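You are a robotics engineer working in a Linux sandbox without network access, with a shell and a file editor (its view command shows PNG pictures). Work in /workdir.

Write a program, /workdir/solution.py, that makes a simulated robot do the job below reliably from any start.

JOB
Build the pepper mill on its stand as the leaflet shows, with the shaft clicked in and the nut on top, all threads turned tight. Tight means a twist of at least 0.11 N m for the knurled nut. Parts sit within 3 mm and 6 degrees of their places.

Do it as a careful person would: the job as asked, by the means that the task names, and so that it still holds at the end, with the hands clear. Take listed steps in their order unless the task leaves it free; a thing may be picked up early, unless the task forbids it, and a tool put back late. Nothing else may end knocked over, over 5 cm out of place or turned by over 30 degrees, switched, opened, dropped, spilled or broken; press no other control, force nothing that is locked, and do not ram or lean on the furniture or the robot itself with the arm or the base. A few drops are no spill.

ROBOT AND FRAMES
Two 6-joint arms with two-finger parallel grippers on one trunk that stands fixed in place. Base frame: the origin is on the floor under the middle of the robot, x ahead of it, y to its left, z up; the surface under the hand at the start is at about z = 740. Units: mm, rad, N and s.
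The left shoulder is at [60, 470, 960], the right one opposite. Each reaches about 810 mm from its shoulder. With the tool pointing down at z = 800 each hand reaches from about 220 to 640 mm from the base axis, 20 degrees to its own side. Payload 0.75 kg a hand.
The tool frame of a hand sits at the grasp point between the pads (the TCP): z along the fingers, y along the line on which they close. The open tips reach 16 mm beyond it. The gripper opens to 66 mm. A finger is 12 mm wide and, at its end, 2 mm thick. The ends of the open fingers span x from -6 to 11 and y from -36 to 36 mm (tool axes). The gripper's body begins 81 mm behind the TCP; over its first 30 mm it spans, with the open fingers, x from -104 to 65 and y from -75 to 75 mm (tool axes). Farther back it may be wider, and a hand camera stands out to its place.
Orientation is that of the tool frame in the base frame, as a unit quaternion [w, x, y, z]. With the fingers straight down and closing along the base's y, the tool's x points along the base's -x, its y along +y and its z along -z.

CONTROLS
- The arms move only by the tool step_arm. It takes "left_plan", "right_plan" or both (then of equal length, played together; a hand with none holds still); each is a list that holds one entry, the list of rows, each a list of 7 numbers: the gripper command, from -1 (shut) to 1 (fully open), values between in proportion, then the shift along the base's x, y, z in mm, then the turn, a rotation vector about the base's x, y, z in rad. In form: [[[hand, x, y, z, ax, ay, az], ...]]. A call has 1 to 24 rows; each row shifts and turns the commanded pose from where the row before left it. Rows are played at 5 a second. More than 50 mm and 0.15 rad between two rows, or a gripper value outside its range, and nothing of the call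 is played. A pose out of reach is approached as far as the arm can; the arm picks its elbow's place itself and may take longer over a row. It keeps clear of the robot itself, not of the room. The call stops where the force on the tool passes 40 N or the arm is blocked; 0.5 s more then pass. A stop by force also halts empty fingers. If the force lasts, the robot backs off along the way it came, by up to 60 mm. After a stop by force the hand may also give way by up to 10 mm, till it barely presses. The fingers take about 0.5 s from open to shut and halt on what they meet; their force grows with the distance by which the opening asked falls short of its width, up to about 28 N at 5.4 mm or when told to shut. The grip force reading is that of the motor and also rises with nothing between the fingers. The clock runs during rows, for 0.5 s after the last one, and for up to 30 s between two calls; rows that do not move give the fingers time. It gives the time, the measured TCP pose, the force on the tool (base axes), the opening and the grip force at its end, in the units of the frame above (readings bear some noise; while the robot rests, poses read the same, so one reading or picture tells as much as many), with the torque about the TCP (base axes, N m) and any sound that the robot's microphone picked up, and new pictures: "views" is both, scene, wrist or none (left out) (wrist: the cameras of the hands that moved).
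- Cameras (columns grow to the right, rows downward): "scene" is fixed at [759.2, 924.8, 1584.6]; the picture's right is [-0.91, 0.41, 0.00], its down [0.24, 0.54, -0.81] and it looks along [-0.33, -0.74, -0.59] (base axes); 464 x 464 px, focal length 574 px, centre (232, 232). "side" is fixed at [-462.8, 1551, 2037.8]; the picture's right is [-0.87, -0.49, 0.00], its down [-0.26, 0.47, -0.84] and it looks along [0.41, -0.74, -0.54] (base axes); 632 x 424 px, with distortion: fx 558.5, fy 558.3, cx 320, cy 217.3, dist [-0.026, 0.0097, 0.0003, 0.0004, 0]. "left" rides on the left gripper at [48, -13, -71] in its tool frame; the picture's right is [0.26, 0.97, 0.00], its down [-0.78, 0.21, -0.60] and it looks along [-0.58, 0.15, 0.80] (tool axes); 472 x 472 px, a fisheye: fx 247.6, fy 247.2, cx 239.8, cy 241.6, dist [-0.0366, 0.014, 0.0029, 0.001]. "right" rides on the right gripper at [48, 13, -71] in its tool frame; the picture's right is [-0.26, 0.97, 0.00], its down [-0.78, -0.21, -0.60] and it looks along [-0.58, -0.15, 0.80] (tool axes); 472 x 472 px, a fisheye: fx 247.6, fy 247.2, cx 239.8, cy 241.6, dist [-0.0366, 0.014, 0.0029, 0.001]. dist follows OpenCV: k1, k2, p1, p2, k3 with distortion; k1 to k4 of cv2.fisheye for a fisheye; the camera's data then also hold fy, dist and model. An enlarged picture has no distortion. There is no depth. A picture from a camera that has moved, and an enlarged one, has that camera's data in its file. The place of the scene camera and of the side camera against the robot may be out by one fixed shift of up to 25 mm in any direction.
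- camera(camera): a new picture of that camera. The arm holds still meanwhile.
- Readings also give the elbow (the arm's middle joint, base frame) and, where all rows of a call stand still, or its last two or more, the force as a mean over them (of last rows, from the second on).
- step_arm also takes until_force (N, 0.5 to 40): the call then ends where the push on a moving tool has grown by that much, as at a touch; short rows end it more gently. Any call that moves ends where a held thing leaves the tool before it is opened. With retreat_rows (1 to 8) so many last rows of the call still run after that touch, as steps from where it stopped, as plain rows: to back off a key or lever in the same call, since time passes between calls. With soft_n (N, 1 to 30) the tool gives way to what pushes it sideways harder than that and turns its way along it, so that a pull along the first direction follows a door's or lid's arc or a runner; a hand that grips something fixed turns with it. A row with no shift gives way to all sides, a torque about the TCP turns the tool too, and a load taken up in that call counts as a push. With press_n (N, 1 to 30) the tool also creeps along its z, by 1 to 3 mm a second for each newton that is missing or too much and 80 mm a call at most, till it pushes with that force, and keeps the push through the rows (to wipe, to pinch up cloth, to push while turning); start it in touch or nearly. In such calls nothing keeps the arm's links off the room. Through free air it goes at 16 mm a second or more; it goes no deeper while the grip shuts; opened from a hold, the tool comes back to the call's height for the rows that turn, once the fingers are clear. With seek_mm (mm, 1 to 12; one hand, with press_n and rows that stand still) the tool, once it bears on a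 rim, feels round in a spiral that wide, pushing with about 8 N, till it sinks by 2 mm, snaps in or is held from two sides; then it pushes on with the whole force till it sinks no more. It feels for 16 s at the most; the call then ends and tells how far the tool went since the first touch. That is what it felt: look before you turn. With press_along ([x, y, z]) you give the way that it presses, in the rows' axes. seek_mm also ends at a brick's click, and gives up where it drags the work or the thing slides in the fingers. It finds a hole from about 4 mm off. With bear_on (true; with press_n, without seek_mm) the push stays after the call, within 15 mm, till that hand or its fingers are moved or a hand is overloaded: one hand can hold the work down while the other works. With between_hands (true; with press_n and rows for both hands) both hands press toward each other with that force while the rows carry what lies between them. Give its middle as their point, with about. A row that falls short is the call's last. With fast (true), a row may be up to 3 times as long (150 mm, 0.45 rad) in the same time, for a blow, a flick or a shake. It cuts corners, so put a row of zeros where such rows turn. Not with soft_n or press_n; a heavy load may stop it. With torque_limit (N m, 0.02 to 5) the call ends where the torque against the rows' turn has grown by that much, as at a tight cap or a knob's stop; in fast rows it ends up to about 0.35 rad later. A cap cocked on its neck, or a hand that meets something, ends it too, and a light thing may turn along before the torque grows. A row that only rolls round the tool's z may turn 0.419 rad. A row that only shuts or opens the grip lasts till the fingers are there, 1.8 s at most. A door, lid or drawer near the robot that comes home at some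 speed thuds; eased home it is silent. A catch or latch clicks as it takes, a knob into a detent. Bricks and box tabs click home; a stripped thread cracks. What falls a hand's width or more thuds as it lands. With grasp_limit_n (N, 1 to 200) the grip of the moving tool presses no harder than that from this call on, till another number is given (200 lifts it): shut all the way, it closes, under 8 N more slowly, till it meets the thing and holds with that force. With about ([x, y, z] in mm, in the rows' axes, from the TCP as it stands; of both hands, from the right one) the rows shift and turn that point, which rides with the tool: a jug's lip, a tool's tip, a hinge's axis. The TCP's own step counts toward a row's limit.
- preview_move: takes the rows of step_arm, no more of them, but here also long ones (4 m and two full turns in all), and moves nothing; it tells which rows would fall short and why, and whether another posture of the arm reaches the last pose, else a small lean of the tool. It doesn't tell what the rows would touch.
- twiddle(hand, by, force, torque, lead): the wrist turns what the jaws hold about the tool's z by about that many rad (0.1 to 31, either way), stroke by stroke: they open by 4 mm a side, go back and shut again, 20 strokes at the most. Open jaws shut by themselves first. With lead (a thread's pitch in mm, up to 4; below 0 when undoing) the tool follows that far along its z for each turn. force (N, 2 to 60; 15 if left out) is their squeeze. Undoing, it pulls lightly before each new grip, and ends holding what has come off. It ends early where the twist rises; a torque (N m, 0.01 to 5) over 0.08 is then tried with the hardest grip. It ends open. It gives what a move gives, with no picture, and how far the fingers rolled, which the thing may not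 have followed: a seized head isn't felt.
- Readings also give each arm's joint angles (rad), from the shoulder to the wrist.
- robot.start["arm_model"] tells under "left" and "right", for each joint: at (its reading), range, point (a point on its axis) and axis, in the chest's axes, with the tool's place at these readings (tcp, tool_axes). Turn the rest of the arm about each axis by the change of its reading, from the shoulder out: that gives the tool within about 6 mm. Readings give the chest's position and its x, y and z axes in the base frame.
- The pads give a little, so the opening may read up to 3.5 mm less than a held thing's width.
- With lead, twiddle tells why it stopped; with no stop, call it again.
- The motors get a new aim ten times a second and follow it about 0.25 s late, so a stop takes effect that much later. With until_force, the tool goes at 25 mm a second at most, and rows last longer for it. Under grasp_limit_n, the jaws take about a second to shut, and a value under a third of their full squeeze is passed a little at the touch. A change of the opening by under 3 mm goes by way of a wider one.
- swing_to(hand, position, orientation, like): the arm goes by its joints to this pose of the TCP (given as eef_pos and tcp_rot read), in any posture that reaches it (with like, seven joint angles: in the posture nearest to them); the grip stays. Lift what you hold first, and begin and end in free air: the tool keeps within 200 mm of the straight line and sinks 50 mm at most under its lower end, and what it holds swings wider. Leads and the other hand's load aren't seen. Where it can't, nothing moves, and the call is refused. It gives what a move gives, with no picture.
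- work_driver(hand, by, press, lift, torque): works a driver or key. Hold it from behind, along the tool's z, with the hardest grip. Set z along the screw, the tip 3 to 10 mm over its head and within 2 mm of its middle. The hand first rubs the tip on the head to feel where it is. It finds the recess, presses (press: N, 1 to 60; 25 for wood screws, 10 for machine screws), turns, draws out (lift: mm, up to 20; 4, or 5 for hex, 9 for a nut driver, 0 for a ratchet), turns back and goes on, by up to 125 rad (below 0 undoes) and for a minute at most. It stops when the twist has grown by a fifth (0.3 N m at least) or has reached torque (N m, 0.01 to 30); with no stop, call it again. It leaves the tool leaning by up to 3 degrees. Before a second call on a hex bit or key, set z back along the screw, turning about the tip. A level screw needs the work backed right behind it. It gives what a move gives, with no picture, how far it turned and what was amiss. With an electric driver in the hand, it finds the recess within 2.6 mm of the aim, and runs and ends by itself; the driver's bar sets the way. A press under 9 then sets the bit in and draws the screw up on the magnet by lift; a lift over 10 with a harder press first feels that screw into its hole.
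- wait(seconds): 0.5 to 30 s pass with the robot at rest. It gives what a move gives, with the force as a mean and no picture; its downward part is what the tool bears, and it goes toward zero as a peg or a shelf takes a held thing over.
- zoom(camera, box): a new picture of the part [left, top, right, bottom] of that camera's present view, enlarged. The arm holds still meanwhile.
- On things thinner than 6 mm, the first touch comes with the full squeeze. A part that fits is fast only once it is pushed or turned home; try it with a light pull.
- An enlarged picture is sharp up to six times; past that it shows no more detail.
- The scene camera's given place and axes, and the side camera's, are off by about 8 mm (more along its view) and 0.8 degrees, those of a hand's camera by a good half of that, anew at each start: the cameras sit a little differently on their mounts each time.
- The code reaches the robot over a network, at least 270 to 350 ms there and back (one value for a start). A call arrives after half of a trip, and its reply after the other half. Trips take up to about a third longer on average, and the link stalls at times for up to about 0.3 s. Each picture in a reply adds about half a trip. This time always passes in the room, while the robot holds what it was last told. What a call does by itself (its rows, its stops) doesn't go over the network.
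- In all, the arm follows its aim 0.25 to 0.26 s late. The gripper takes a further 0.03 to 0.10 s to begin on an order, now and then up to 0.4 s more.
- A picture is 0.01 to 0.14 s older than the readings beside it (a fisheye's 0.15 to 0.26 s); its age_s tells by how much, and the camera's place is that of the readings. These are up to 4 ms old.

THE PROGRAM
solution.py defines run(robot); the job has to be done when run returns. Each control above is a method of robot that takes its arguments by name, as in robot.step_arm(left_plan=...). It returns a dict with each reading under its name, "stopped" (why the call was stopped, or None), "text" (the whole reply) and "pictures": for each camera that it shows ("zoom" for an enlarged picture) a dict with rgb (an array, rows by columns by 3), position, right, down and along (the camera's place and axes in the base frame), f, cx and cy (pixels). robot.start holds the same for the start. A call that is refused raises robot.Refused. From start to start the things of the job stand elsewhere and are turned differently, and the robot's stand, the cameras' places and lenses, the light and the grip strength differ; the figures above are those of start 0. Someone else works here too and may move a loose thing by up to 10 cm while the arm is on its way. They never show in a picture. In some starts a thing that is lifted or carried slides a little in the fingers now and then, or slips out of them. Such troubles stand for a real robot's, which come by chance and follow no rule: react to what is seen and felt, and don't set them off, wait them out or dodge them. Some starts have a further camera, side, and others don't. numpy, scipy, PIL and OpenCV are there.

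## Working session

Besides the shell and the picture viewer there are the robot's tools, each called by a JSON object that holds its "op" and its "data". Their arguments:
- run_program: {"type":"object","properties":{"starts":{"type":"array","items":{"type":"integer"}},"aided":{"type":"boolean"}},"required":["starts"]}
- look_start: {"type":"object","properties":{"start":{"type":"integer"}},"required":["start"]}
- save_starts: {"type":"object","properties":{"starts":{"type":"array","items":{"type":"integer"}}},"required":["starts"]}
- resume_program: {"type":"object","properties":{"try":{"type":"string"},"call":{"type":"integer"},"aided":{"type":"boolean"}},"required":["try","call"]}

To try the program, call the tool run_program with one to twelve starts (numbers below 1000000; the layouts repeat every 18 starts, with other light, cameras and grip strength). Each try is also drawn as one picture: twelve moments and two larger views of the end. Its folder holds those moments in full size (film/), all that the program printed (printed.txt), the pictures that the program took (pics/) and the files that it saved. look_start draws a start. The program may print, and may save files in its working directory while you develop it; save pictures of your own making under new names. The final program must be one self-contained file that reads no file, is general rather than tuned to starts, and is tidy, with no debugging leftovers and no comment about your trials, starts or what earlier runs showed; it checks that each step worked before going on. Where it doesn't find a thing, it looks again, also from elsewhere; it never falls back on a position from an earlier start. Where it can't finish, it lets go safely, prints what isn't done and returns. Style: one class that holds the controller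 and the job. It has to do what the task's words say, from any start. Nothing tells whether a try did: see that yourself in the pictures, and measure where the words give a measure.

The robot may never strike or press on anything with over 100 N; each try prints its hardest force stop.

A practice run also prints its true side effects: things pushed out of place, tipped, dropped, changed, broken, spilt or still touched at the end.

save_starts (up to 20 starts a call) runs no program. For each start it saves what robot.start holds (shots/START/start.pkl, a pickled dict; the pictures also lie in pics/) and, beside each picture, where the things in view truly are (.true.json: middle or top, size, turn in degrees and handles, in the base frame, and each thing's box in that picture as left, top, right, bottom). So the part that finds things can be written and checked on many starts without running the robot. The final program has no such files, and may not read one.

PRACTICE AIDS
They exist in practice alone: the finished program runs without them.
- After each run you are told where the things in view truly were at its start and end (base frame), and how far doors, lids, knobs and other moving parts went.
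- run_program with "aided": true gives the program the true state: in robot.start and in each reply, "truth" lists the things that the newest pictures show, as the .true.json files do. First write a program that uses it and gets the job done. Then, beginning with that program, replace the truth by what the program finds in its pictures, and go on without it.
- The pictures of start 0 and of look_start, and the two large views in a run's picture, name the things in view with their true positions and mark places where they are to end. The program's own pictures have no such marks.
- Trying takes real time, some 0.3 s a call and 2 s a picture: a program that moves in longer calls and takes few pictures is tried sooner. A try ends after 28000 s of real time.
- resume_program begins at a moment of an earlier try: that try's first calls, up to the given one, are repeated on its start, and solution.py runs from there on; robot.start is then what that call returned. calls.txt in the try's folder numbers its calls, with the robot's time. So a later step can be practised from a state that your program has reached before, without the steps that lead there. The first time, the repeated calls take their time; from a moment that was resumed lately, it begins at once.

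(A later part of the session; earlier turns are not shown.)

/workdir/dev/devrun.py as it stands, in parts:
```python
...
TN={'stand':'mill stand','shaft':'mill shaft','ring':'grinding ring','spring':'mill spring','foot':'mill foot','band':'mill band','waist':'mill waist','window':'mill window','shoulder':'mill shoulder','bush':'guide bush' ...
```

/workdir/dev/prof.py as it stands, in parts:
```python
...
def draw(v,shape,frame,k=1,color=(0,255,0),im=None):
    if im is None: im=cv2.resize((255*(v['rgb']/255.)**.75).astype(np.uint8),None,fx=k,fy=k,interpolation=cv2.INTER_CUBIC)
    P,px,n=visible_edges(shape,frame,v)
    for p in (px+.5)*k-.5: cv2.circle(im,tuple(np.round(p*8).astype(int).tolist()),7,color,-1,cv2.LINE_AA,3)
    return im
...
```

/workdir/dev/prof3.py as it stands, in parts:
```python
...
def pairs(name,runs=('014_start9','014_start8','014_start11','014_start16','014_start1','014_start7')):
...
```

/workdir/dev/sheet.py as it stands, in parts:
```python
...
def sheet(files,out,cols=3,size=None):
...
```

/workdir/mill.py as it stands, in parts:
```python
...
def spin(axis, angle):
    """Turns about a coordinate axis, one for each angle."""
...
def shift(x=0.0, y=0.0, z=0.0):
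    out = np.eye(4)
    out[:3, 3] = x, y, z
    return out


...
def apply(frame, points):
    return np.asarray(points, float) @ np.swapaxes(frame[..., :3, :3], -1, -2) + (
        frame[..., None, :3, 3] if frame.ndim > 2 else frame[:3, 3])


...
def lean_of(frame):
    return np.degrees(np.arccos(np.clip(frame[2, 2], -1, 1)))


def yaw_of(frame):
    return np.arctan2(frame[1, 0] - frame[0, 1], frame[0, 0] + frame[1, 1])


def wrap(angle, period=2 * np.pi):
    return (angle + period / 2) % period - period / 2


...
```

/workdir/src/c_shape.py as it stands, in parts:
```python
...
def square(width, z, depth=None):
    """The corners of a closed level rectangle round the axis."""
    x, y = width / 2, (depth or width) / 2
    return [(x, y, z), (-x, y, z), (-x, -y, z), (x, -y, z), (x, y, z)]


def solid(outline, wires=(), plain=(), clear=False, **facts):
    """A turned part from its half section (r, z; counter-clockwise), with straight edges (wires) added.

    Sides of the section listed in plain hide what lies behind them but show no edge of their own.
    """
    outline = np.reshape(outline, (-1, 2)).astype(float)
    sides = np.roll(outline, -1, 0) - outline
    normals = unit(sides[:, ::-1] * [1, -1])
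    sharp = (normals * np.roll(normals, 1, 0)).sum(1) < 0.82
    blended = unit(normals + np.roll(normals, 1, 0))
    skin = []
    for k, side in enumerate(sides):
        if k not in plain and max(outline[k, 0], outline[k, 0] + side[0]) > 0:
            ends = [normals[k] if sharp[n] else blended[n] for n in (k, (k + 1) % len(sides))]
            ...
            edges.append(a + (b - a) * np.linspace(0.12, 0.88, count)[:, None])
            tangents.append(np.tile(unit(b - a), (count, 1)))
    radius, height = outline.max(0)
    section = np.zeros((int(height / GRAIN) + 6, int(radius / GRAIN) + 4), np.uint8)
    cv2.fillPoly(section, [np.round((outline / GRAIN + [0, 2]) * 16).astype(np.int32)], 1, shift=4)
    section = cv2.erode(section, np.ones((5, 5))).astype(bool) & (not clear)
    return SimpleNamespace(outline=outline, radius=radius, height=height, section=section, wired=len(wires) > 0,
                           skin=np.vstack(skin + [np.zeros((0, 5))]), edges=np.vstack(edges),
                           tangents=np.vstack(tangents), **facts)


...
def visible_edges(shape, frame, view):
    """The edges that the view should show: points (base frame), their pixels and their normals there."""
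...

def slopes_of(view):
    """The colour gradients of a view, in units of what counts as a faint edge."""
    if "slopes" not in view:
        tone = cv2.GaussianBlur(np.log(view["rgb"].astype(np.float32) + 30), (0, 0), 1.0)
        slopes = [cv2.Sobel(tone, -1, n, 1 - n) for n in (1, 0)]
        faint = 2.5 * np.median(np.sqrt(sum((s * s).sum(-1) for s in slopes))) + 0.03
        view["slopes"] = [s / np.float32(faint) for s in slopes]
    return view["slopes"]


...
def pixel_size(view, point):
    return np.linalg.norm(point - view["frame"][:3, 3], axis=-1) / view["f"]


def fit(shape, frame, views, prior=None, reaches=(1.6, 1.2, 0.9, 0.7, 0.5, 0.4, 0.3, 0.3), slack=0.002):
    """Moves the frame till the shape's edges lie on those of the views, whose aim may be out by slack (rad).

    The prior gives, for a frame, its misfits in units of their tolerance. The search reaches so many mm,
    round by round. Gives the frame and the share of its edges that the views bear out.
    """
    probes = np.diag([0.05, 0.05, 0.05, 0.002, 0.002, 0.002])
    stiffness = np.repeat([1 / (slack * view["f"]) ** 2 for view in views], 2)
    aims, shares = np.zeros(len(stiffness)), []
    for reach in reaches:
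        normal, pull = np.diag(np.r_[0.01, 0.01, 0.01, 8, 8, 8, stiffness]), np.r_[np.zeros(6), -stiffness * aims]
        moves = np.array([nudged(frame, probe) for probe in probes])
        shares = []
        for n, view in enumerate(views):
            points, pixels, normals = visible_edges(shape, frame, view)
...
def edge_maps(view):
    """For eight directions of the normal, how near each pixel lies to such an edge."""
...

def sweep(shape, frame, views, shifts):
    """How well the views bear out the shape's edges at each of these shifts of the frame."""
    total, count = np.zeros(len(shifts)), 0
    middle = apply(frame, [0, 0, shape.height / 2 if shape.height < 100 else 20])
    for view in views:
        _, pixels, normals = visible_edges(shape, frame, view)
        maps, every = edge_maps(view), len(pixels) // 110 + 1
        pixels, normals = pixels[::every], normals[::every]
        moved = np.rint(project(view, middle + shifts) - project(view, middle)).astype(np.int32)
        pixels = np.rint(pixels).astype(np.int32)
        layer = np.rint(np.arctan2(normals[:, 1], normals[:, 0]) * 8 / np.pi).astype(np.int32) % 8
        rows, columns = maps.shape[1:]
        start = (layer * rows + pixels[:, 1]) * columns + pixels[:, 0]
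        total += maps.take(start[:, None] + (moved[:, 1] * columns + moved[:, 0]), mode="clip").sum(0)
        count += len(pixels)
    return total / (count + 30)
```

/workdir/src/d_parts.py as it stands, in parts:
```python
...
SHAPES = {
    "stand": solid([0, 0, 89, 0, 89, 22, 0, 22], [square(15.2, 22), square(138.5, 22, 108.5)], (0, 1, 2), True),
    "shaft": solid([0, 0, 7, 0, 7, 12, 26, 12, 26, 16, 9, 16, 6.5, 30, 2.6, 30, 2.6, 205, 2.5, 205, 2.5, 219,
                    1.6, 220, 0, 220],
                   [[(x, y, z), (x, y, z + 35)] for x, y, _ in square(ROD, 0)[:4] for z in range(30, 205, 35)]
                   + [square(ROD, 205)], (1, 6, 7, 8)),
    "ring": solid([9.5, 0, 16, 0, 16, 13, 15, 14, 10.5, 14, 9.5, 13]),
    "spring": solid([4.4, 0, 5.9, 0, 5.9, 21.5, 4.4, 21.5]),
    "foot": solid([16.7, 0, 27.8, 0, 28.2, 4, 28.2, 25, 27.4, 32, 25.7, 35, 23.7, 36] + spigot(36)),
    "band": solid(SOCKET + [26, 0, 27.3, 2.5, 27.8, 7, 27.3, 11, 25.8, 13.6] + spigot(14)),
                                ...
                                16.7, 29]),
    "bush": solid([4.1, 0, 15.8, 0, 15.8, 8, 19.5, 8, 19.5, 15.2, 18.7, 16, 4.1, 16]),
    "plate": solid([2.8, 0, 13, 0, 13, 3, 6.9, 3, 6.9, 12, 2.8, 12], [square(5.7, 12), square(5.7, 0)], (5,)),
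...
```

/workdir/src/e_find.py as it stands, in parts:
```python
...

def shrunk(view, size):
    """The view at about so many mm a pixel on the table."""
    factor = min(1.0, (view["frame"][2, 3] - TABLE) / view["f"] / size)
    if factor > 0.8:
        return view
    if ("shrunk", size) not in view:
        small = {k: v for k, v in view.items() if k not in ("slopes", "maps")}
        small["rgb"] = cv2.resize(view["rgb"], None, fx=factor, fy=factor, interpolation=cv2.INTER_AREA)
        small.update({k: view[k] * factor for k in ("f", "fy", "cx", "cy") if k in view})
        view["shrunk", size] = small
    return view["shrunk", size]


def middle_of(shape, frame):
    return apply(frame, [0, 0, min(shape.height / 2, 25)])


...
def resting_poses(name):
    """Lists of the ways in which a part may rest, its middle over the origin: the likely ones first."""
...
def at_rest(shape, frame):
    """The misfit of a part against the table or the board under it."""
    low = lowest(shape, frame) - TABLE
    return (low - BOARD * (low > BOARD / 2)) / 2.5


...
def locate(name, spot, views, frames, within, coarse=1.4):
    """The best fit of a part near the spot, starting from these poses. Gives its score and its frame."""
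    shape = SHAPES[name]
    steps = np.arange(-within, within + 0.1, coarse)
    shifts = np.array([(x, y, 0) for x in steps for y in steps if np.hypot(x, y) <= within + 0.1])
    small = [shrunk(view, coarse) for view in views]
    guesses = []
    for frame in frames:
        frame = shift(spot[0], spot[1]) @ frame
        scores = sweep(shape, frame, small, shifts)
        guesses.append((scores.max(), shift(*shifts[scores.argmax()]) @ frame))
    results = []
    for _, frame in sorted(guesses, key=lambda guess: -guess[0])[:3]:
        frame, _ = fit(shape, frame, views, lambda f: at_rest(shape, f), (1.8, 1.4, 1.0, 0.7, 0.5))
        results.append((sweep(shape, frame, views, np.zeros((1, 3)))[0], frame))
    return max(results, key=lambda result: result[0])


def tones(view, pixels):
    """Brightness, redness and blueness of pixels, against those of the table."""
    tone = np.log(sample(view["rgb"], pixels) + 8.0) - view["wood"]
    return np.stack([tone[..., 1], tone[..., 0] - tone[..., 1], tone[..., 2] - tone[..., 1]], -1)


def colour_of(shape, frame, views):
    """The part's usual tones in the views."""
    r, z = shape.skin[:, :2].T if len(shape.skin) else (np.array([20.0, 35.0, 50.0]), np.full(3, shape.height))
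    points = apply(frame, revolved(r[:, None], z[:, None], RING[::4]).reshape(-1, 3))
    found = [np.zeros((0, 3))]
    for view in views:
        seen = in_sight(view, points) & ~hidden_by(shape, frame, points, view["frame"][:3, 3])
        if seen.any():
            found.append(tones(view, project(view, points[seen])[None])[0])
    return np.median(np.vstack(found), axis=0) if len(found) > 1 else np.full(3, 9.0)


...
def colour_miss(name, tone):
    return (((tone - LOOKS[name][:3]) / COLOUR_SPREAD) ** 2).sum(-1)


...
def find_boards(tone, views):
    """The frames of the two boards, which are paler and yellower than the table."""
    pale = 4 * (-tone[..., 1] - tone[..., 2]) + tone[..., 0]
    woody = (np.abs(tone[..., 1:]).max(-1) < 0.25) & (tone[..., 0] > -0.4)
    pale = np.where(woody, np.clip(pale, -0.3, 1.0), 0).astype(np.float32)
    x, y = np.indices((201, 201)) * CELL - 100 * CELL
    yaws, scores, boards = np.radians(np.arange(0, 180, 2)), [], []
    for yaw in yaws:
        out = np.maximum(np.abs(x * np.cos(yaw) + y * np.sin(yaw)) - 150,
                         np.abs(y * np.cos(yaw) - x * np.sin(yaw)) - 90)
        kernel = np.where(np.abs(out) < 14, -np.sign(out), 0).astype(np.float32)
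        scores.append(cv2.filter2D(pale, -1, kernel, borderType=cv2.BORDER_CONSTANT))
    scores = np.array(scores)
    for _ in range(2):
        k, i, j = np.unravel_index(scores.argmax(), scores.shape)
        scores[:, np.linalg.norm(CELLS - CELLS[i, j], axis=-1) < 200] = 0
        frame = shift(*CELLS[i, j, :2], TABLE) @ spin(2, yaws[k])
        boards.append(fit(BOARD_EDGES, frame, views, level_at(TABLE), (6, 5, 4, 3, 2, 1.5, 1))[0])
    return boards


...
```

View /workdir/v/a.png

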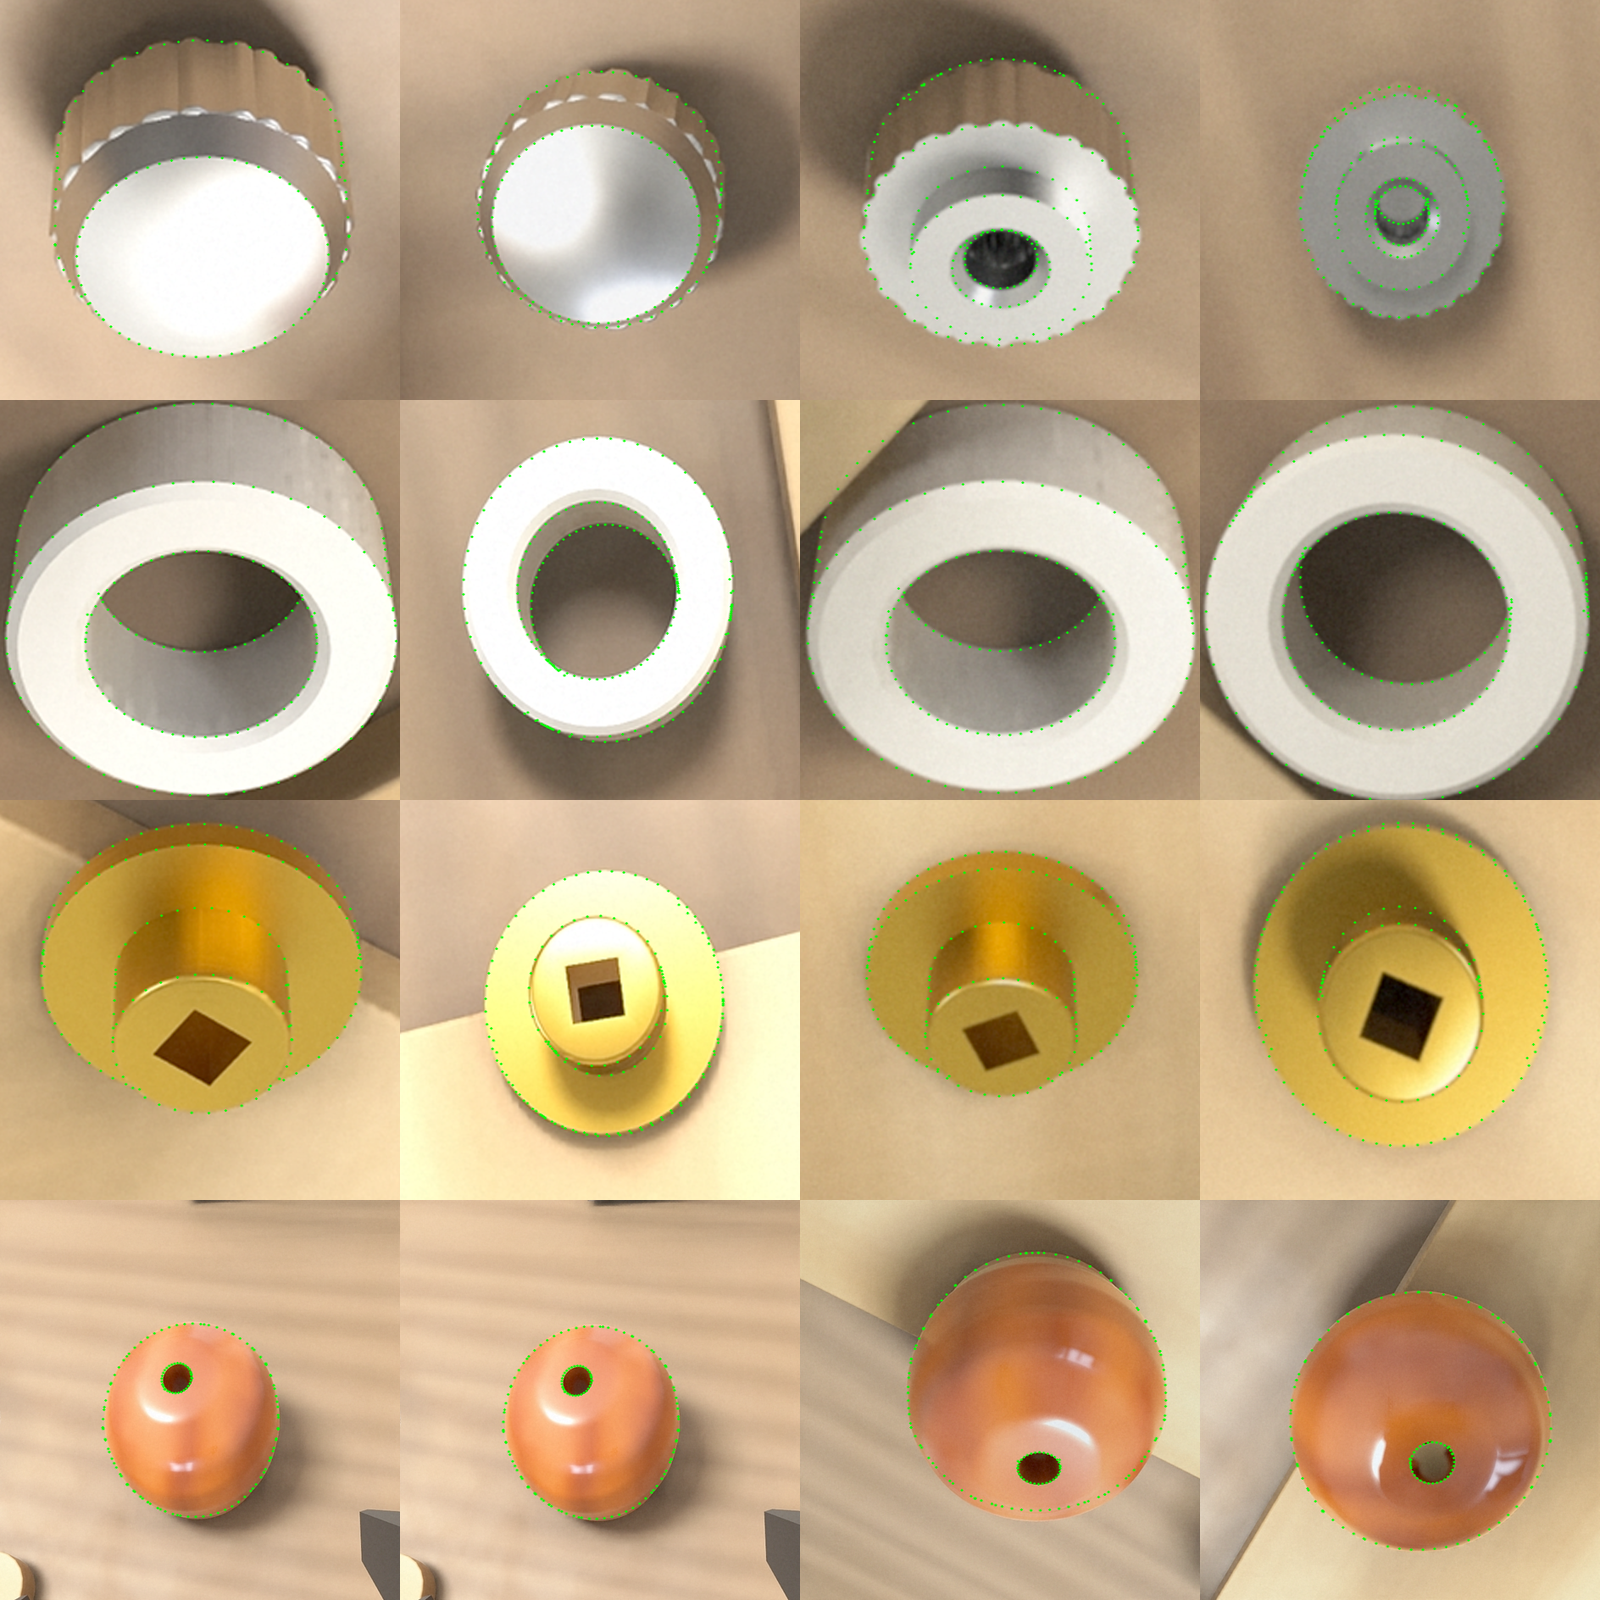

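```bash
cd /workdir; sed -i 's/ head=\[4,5.*/ head=[4.05,5,14,5,14,0,20.5,0,24.8,5.1,27.25,12,28,19,27.3,27,24.5,34,20,40,14.5,44.3,9,46,4.05,46])/' dev/prof3.py; rm -f v/a.png; python3 dev/prof3.py head waist window band foot shoulder bush
```

```text
head 0.60 [4.0, 5.0, 14.0, 5.0, 14.0, 0.0, 19.9, 0.0, 24.2, 4.1, 26.8, 12.0, 27.8, 19.0, 27.2, 27.5, 24.6, 34.0, 20.6, 40.0, 13.8, 44.3, 9.0, 46.0, 4.0, 46.0]
waist 0.65 [16.8, 5.0, 21.0, 5.0, 21.0, 0.0, 25.5, 0.0, 24.3, 11.0, 22.3, 22.5, 24.3, 36.0, 25.5, 45.0, 20.5, 45.0, 20.5, 49.0, 19.4, 50.0, 16.8, 50.0]
window 0.36 [16.6, 6.0, 21.7, 6.0, 21.7, 0.0, 26.9, 0.0, 26.9, 24.2, 20.2, 24.2, 20.2, 29.0, 16.6, 29.0]
band 0.72 [16.5, 5.4, 20.2, 5.4, 20.2, 0.0, 26.0, 0.0, 26.8, 2.2, 27.7, 7.0, 26.8, 11.2, 26.0, 13.3, 20.1, 13.3, 20.1, 18.1, 18.7, 19.0, 16.5, 19.0]
foot 0.58 [16.7, 0.0, 27.7, 0.0, 28.0, 4.0, 28.1, 14.0, 28.2, 25.0, 26.7, 32.0, 25.7, 35.9, 23.7, 36.0, 20.3, 36.0, 20.3, 40.2, 19.2, 41.0, 16.7, 41.0]
shoulder 0.67 [16.5, 6.3, 21.5, 6.3, 21.5, 0.0, 25.9, 0.0, 27.7, 6.3, 28.0, 10.0, 27.1, 18.0, 24.9, 26.8, 23.0, 29.0, 21.5, 30.0, 16.5, 30.0]
bush 0.75 [4.1, 0.0, 15.3, 0.0, 15.3, 8.1, 19.5, 8.1, 19.5, 15.3, 18.0, 16.0, 4.1, 16.0]
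```

```bash
cd /workdir; python3 - <<'E'
import re
s=open('/workdir/src/d_parts.py').read()
a=s.index('    "ring": solid'); b=s.index('    "foot": solid')
s=s[:a]+'''    "ring": solid([9.5, 0.9, 12, 0, 13.5, 0, 16, 0.9, 16, 13.1, 13.5, 14, 12, 14, 9.5, 13.1]),
    "spring": solid([4.4, 0.4, 5.8, 0.4, 5.8, 21.6, 4.4, 21.6], gaps=2.4),
'''+s[b:]
a=s.index('    "bush": solid'); b=s.index('BOARD_EDGES')
s=s[:a]+'''    "bush": solid([4.1, 0, 15.6, 0, 15.6, 8, 19.5, 8, 19.5, 15.3, 18, 16, 4.1, 16]),
    "plate": solid([2.8, 0, 13, 0, 13, 3, 7, 3, 7, 11.6, 5.5, 12, 2.8, 12], [square(5.7, 12), square(5.7, 0)], (6,)),
    "head": solid([4, 5, 14, 5, 14, 0, 20, 0, 24.3, 4.5, 26.9, 12, 27.9, 19, 27.2, 27.5, 24.6, 34, 20.4, 40,
                   14, 44.3, 9, 46, 4, 46]),
    "nut": solid([2.7, 1.2, 3.8, 0, 7, 0, 7, 3.8, 10.8, 3.8, 10.8, 12.8, 10, 13.2, 9, 16.2, 4.6, 17.6, 0, 18,
                  0, 12, 2.7, 12]),
}
'''+s[b:]
open('/workdir/src/d_parts.py','w').write(s)
s=open('/workdir/src/c_shape.py').read()
s=s.replace("clear=False, **facts):","clear=False, gaps=0.0):").replace("tangents=np.vstack(tangents), **facts)","tangents=np.vstack(tangents), gaps=gaps)")
s=s.replace('''show no edge of their own.
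''','''show no edge of their own.
    Gaps is the width of those between a coil's turns.
''')
s=s.replace('''def slopes_of(view):''','''def redrawn(view, key, draw, factor=1.0):
    """The view with its picture changed by draw, and scaled by the factor."""
    if key not in view:
        view[key] = {k: v for k, v in view.items() if isinstance(k, str) and k not in ("slopes", "maps")}
        view[key].update({k: view[k] * factor for k in ("f", "fy", "cx", "cy") if k in view}, rgb=draw(view["rgb"]))
    return view[key]


def shrunk(view, point, size):
    """The view at about so many mm a pixel at this point."""
    factor = round(pixel_size(view, point) / size, 1)
    return view if factor > 0.8 else redrawn(view, ("shrunk", factor), lambda rgb: cv2.resize(
        rgb, None, fx=max(factor, 0.1), fy=max(factor, 0.1), interpolation=cv2.INTER_AREA), max(factor, 0.1))


def filled(view, shape, frame):
    """The view with the gaps in a coil filled in."""
    size = 2 * round(shape.gaps / pixel_size(view, frame[:3, 3]) / 2) + 1
    return view if size == 1 else redrawn(view, ("filled", size), lambda rgb: cv2.morphologyEx(
        rgb, cv2.MORPH_CLOSE, cv2.getStructuringElement(cv2.MORPH_ELLIPSE, (size, size))))


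def slopes_of(view):''')
s=s.replace('''    probes = np.diag([0.05''','''    views = [filled(view, shape, frame) for view in views]
    probes = np.diag([0.05''')
s=s.replace('''def sweep(shape, frame, views, shifts):
    """How well the views bear out the shape's edges at each of these shifts of the frame."""''','''def sweep(shape, frame, views, shifts, doubt=30):
    """How well the views bear out the shape's edges at each of these shifts of the frame.

    So many edge points (doubt) are counted as missing, so that a pose that shows more edges wins.
    """''')
s=s.replace('''    for view in views:
        _, pixels, normals = visible_edges(shape, frame, view)
        maps, every = edge_maps(view), len(pixels) // 110 + 1''','''    for view in views:
        _, pixels, normals = visible_edges(shape, frame, view)
        maps, every = edge_maps(filled(view, shape, frame)), len(pixels) // 110 + 1''')
s=s.replace('''mode="clip").sum(0)
        count += len(pixels)
    return total / (count + 30)''','''mode="clip").sum(0) * every
        count += len(pixels) * every
    return total / (count + doubt)''')
open('/workdir/src/c_shape.py','w').write(s)
s=open('/workdir/src/e_find.py').read()
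a=s.index('def shrunk'); b=s.index('def middle_of')
s=s[:a]+s[b:]
s=s.replace("shrunk(view, coarse)","shrunk(view, spot, coarse)")
s=s.replace('''def tones(view''','''def evidence(shape, frame, views):
    """How much of the shape's edges the views show, each allowed a small error of its aim."""
    total = 0.0
    for view in views:
        view = shrunk(view, frame[:3, 3], 0.25)
        steps = np.arange(-2, 3) * max(pixel_size(view, frame[:3, 3]), 0.25)
        nearby = np.array([(x, y, 0) for x in steps for y in steps]) @ view["frame"][:3, :3].T
        total += sweep(shape, frame, [view], nearby, 100).max()
    return total / len(views)


def best_turn(shape, frame, views, prior):
    """Finds how a part with a square hole or rod is turned about its axis."""
    frames = [frame @ spin(2, yaw) for yaw in np.radians(np.arange(-45, 45, 7.5))]
    frames.sort(key=lambda frame: -evidence(shape, frame, views))
    frames = [fit(shape, frame, views, prior, (0.7, 0.5, 0.4, 0.3, 0.3))[0] for frame in frames[:3]]
    return max(frames, key=lambda frame: evidence(shape, frame, views))


def measure(name, guess, views, within=14.0):
    """The pose of a resting part from close views; it lies within so many mm of the guess."""
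    shape, spot = SHAPES[name], middle_of(SHAPES[name], guess)
    coarse = float(np.clip(shape.radius / 14, 0.7, 1.3))
    steps = np.arange(-within, within + 0.1, coarse)
    shifts = np.array([(x, y, z) for x in steps for y in steps for z in (-3, -1, 1, 3) if np.hypot(x, y) < within])
    small = [shrunk(view, spot, coarse) for view in views]
    groups = {}
    for frame in [shift(*-spot[:2]) @ guess] + sum(resting_poses(name), []):
        frame = shift(*spot[:2]) @ frame
        scores = sweep(shape, frame, small, shifts, 150)
        groups.setdefault(round(lean_of(frame) / 90), []).append((scores.max(), shift(*shifts[scores.argmax()]) @ frame))
    results = []
    for attitude, guesses in groups.items():
        for _, frame in sorted(guesses, key=lambda guess: -guess[0])[:3 if attitude else 5]:
            frame, _ = fit(shape, frame, views, lambda f: at_rest(shape, f))
            results.append((evidence(shape, frame, views) * (1 if lean_of(frame) < 60 else 0.85), frame))
    frame = max(results, key=lambda result: result[0])[1]
    return best_turn(shape, frame, views, lambda f: at_rest(shape, f)) if name in KEYED else frame


def tones(view''')
open('/workdir/src/e_find.py','w').write(s)
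E
cat > dev/t_meas.py <<'E'
from prof3 import *
for n in sys.argv[1:] or SHAPES:
    o=[]; t0=time.process_time()
    for r,vs,c,t in pairs(n):
        for v in vs:
            for k in list(v):
                if not isinstance(k,str): del v[k]
        guess=vs[0]['fit'][1] if n in('shaft','stand') else shift(c[0]+4,c[1]-5,745)
        F=measure(n,guess,vs); yaw=wrap(np.degrees(yaw_of(F))-vs[0]['truth'][TN[n]]['yaw'],90)
        o.append('%s %d/%d%s %.2f,%.2f'%((apply(F,[0,0,SHAPES[n].height/2])-c).round(1),round(lean_of(F)),t,' y%.1f'%yaw if SHAPES[n].wired else '',evidence(SHAPES[n],F,vs),colour_miss(n,colour_of(SHAPES[n],F,vs))))
    print(n,'%.1fs'%((time.process_time()-t0)/len(o)),' | '.join(o),flush=True)
E
python3 dev/t_meas.py
```

```text
stand 0.3s [-0.6  0.9  1.7] 0/0 y0.1 0.40,0.23 | [-1.6  0.5  0.1] 0/0 y0.1 0.38,0.13 | [-0.7  2.1  1.8] 0/0 y-0.5 0.39,0.64 | [-0.1  0.2  1.4] 0/0 y0.2 0.40,0.02 | [ 2.9 -0.5  0.6] 0/0 y0.3 0.39,0.35
shaft 1.1s [-0.1 -1.5 -1.9] 0/0 y-3.4 0.48,2.28 | [-1.5  1.8 -1.2] 1/0 y-15.3 0.37,0.50 | [-1.5  1.7 -1.6] 1/0 y12.1 0.39,2.02 | [-0.3  2.  -1.2] 1/0 y-17.3 0.38,0.84 | [ 0.6  0.8 -0.7] 0/0 y12.0 0.43,0.37 | [ 2.6 -0.4  0.4] 108/108 y5.0 0.44,3.63
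ring 0.5s [-0.1  0.   1. ] 0/0 0.40,0.21 | [-0.1  0.1  1. ] 0/0 0.39,0.17 | [ 0.1 -0.1  1. ] 0/0 0.37,0.12 | [0.1 0.1 1. ] 0/0 0.41,0.27 | [-0.2 -0.   0.5] 38/39 0.37,0.19 | [-0.1 -0.1  0.6] 1/0 0.36,0.12
spring 0.6s [-0.2 -0.4 -1.7] 1/0 0.22,0.28 | [-1.6 -0.9 -0. ] 0/0 0.20,0.07 | [ 0.2 -9.4  5.2] 81/90 0.20,2.26 | [ 0.7 -0.4 -1.2] 180/0 0.23,0.30 | [-0.8  0.3 -1.5] 8/0 0.22,0.74 | [ 1.1  1.5 -0.3] 179/0 0.28,0.39
foot 0.6s [-0.4  0.3  0.2] 0/0 0.36,0.10 | [ 0.9 -0.1  0.2] 164/17 0.19,0.66 | [-1.9 -1.   0.1] 0/0 0.34,0.34 | [-0.2 -0.7  0.6] 0/0 0.35,0.89 | [-4.1  0.5  0.3] 0/0 0.36,0.39
band 0.6s [-0.  0. -0.] 0/0 0.36,0.09 | [ 0.1 -0.   0.1] 1/0 0.34,0.03 | [-2.2  0.2 -0.8] 7/13 0.18,0.49 | [-0.1 -0.1 -0.1] 0/0 0.33,0.66 | [ 0.  -0.  -0.1] 0/0 0.34,0.71 | [-0.1 -0.3  0.1] 0/0 0.37,0.28
waist 0.7s [ 0.7 -0.8 -0.3] 19/19 0.29,0.33 | [ 1.  -1.2 -0.8] 0/0 0.25,0.25 | [-0.1  0.8 -1. ] 0/0 0.40,1.39 | [ -2.1 -11.2   4.5] 12/0 0.13,2.70 | [ 0.1  0.2 -1.8] 0/0 0.37,1.06 | [ 1.5  0.7 -1.5] 15/14 0.39,1.87
window 0.7s [-0.4 -1.   0. ] 1/0 0.28,0.58 | [ 0.3 -1.1  1. ] 0/0 0.26,0.03 | [-0.8  0.9 -4.3] 168/13 0.14,0.75 | [1.3 0.1 0. ] 0/0 0.22,0.46 | [ 0.1  0.4 -1.6] 16/18 0.20,0.40 | [-2.2  3.  -0.9] 0/0 0.30,0.77
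shoulder 0.5s [ 0. -0.  0.] 0/0 0.25,0.20 | [-0.  0. -0.] 0/0 0.33,2.25 | [ 0.  -0.  -0.1] 1/0 0.34,0.44 | [0.1 0.1 0.1] 0/0 0.31,1.45 | [-0.  0.  0.] 16/16 0.23,1.38 | [ 0.1  0.3 -0.1] 0/0 0.34,1.03
bush 0.5s [-0.1 -0.1 -0. ] 0/0 0.33,0.73 | [-0.1  0.1  0.1] 31/31 0.34,0.49 | [-0.1  0.1 -0.1] 0/0 0.34,0.28 | [-0.  -0.1 -0. ] 1/0 0.35,0.55 | [ 0.2  0.2 -0.2] 1/0 0.35,0.25 | [-0.1  0.1  0. ] 0/0 0.31,0.18
plate 0.6s [ 0.6 -0.2  0.8] 0/0 y0.0 0.35,1.31 | [-1.4  0.  -0.2] 0/0 y-0.4 0.30,2.01 | [-0.4  1.1  0.2] 1/0 y0.0 0.32,1.37 | [ 0.2 -0.9  0.4] 42/42 y-8.8 0.35,0.35 | [ 0.  -0.1 -0. ] 0/0 y-0.2 0.35,1.72 | [0.8 0.1 1.5] 0/0 y-0.2 0.34,1.31
head 0.5s [ 0.3 -0.7  0.7] 1/0 0.33,1.18 | [ 0.1 -1.3  0.6] 1/0 0.29,0.20 | [-1.1 -0.2  0.5] 0/0 0.31,0.27 | [0.  0.5 1.9] 0/0 0.29,1.31 | [0.7 0.7 0.6] 16/16 0.30,0.06 | [ 2.5  1.3 -0.2] 1/0 0.32,1.02
nut 0.6s [-0.  -0.8  0.5] 1/0 0.27,0.89 | [-0.5  0.2  0.5] 180/180 0.29,0.97 | [0.5 0.5 0.1] 1/0 0.24,0.20 | [-0.4 -0.8  0.6] 1/0 0.24,1.06 | [-0.4 -0.1  0.9] 2/0 0.27,0.52
```

```bash
cd /workdir; cat > dev/t_meas2.py <<'E'
from prof3 import *
ims=[]
for a in sys.argv[1:]:
    n,st=a.split(':'); r,vs,c,t=pairs(n,['014_start'+st])[0]
    guess=vs[0]['fit'][1] if n in('shaft','stand') else shift(c[0]+4,c[1]-5,745)
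    F=measure(n,guess,vs); ims+=[draw(v,SHAPES[n],F) for v in vs]
sheet(ims,'v/a.png',4,400)
E
rm -f v/a.png; python3 dev/t_meas2.py waist:16 foot:8 band:11 spring:11 window:11 shaft:8
```

```text
(no output)
```

View /workdir/v/a.png

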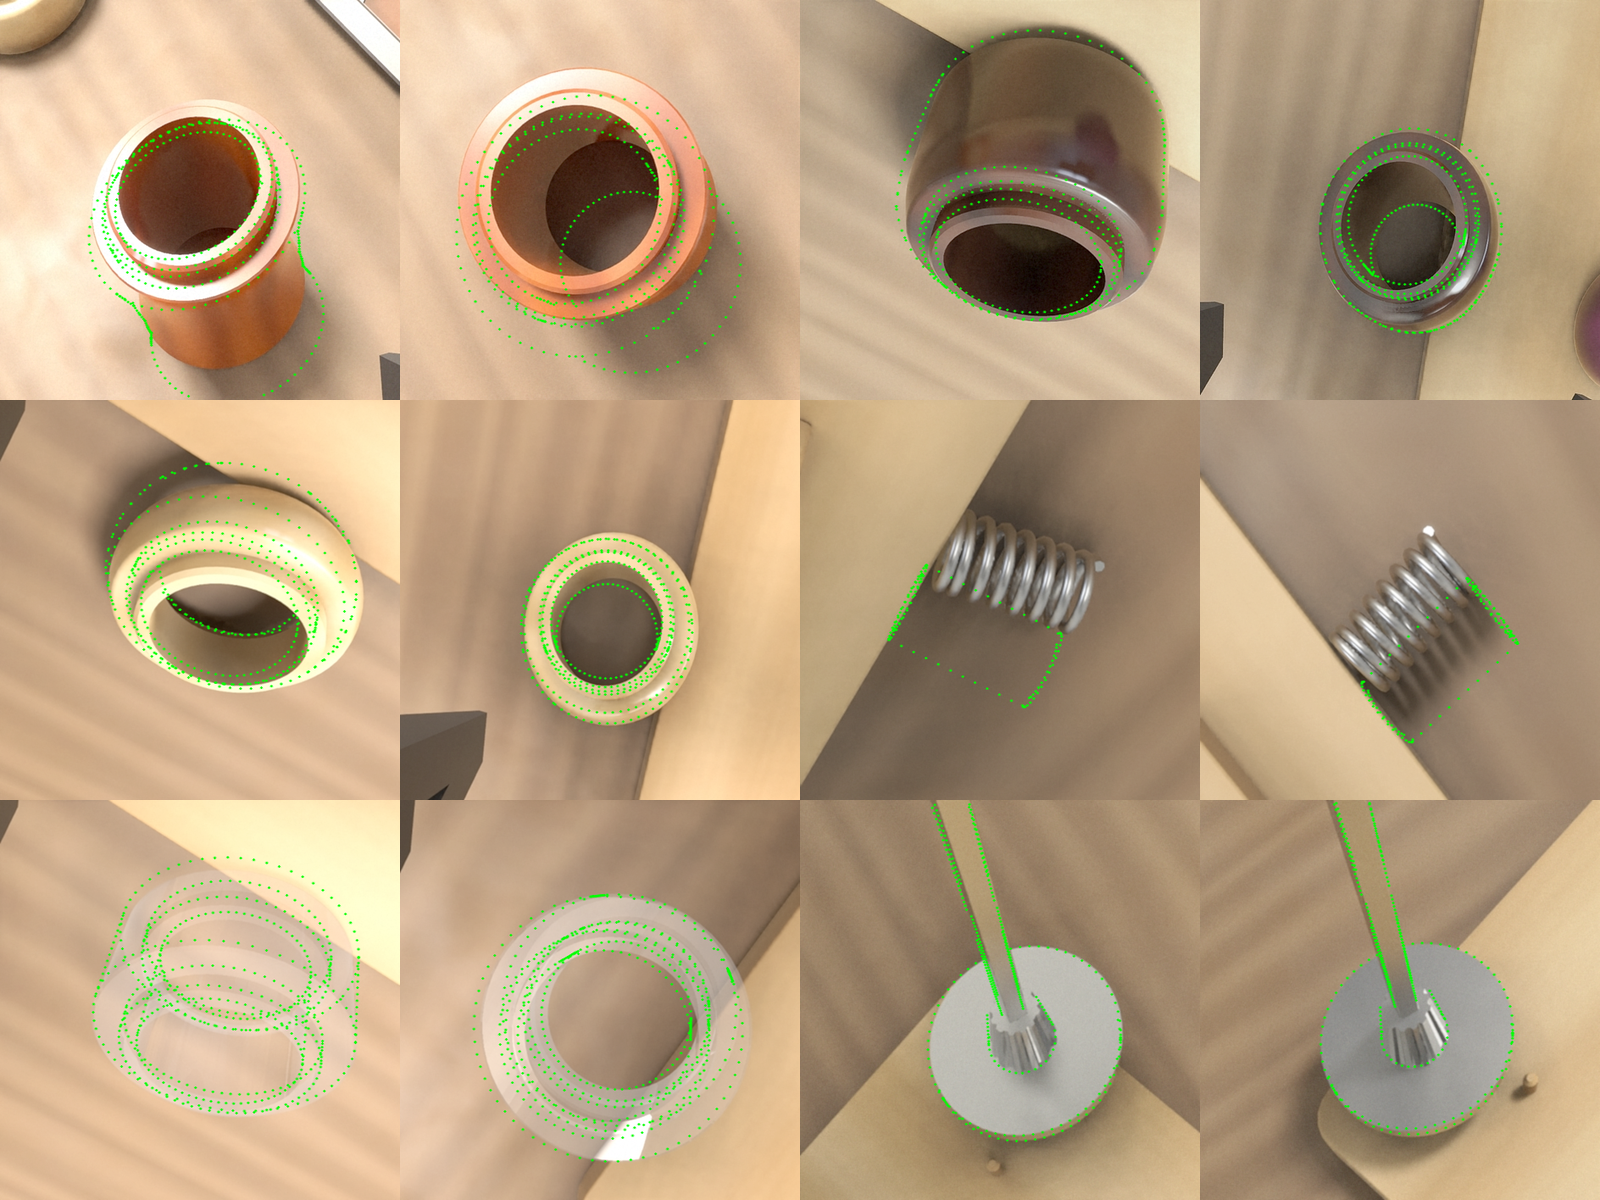

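```bash
cd /workdir; cat > dev/t_dbg.py <<'E'
from prof3 import *
for a in sys.argv[1:]:
    n,st=a.split(':'); r,views,c,t=pairs(n,['014_start'+st])[0]
    guess=shift(c[0]+4,c[1]-5,745); shape=SHAPES[n]; spot=middle_of(shape,guess); within=14
    for coarse in (1.3,2.0):
        steps = np.arange(-within, within + 0.1, coarse)
        shifts = np.array([(x, y, z) for x in steps for y in steps for z in (-5,-3, -1, 1, 3,5) if np.hypot(x, y) < within])
        small = [shrunk(view, spot, coarse) for view in views]; R=[]
        for frame in sum(resting_poses(n), []):
            frame = shift(*spot[:2]) @ frame; sc=sweep(shape, frame, small, shifts, 150); F=shift(*shifts[sc.argmax()])@frame
            R.append((sc.max(),round(lean_of(F)),(apply(F,[0,0,shape.height/2])-c).round(1)))
        R.sort(key=lambda x:-x[0]); print(a,coarse,[s['rgb'].shape for s in small],[pixel_size(s,spot).round(2) for s in small],' | '.join('%.2f %d %s'%x for x in R[:6]))
E
python3 dev/t_dbg.py waist:16 foot:8 band:11 window:11
```

```text
waist:16 1.3 [(94, 94, 3), (47, 47, 3)] [np.float64(1.23), np.float64(1.83)] 0.28 0 [-3.5 -0.8 -2.5] | 0.28 13 [-4.8  0.5  0.8] | 0.27 13 [ -2.2 -13.8   6.8] | 0.26 20 [ -3.5 -13.8   7. ] | 0.26 13 [ -2.2 -13.8  10.8] | 0.25 167 [-3.5 -0.8  3.2]
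waist:16 2.0 [(47, 47, 3), (47, 47, 3)] [np.float64(2.46), np.float64(1.83)] 0.31 13 [ -2.  -15.    8.8] | 0.30 13 [ 0.  -5.   2.8] | 0.29 20 [  0. -13.   3.] | 0.28 0 [ 0.  -7.   5.5] | 0.27 20 [  2. -11.   3.] | 0.27 13 [ -4.  -13.    8.8]
foot:8 1.3 [(47, 47, 3), (94, 94, 3)] [np.float64(1.86), np.float64(1.52)] 0.32 19 [ 1.7  0.5 -1.1] | 0.32 12 [ 1.7 -0.8  0.6] | 0.31 12 [1.7 0.5 0.6] | 0.31 12 [ 1.7  0.5 -1.4] | 0.30 19 [ 3.   0.5 -1.1] | 0.30 12 [-0.9 -3.4  2.6]
foot:8 2.0 [(47, 47, 3), (94, 94, 3)] [np.float64(1.86), np.float64(1.52)] 0.31 12 [ 2.   1.  -1.4] | 0.31 12 [ 2.   1.  -1.4] | 0.30 12 [ 0.  -1.   6.6] | 0.30 12 [ 2.  -1.   0.6] | 0.30 19 [ 4.  -1.  -1.1] | 0.29 19 [ 2.  -3.   0.9]
band:11 1.3 [(47, 47, 3), (94, 94, 3)] [np.float64(1.86), np.float64(1.52)] 0.34 19 [-3.5  0.5 -1.4] | 0.34 12 [-0.9  0.5 -1.9] | 0.34 12 [ 0.4 -2.1 -5.9] | 0.34 12 [ 0.4 -0.8  2.1] | 0.33 12 [-2.2  1.8  0.1] | 0.33 19 [-2.2  1.8  0.6]
band:11 2.0 [(47, 47, 3), (94, 94, 3)] [np.float64(1.86), np.float64(1.52)] 0.35 12 [-2.   1.   2.1] | 0.34 12 [ 0.  -3.  -3.9] | 0.34 19 [-2.   1.  -3.4] | 0.33 19 [-2.   1.   0.6] | 0.33 12 [-2.  -1.   0.1] | 0.33 180 [-2.  -1.  -5.3]
window:11 1.3 [(47, 47, 3), (47, 47, 3)] [np.float64(1.82), np.float64(1.79)] 0.18 13 [0.4 0.5 2.6] | 0.17 20 [ 1.7 -7.3  1.1] | 0.17 160 [ 0.4  1.8 -1.1] | 0.17 167 [-0.9  1.8 -2.9] | 0.16 13 [ 1.7 -2.1  2.6] | 0.16 0 [-2.2  1.8  0.9]
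window:11 2.0 [(47, 47, 3), (47, 47, 3)] [np.float64(1.82), np.float64(1.79)] 0.17 13 [0.  1.  2.6] | 0.17 20 [ 2.  -7.   1.1] | 0.17 167 [-2.   3.  -4.9] | 0.16 13 [ 2.  -1.   2.6] | 0.16 160 [ 0.  -3.  -3.1] | 0.16 0 [-2.   1.   0.9]
```

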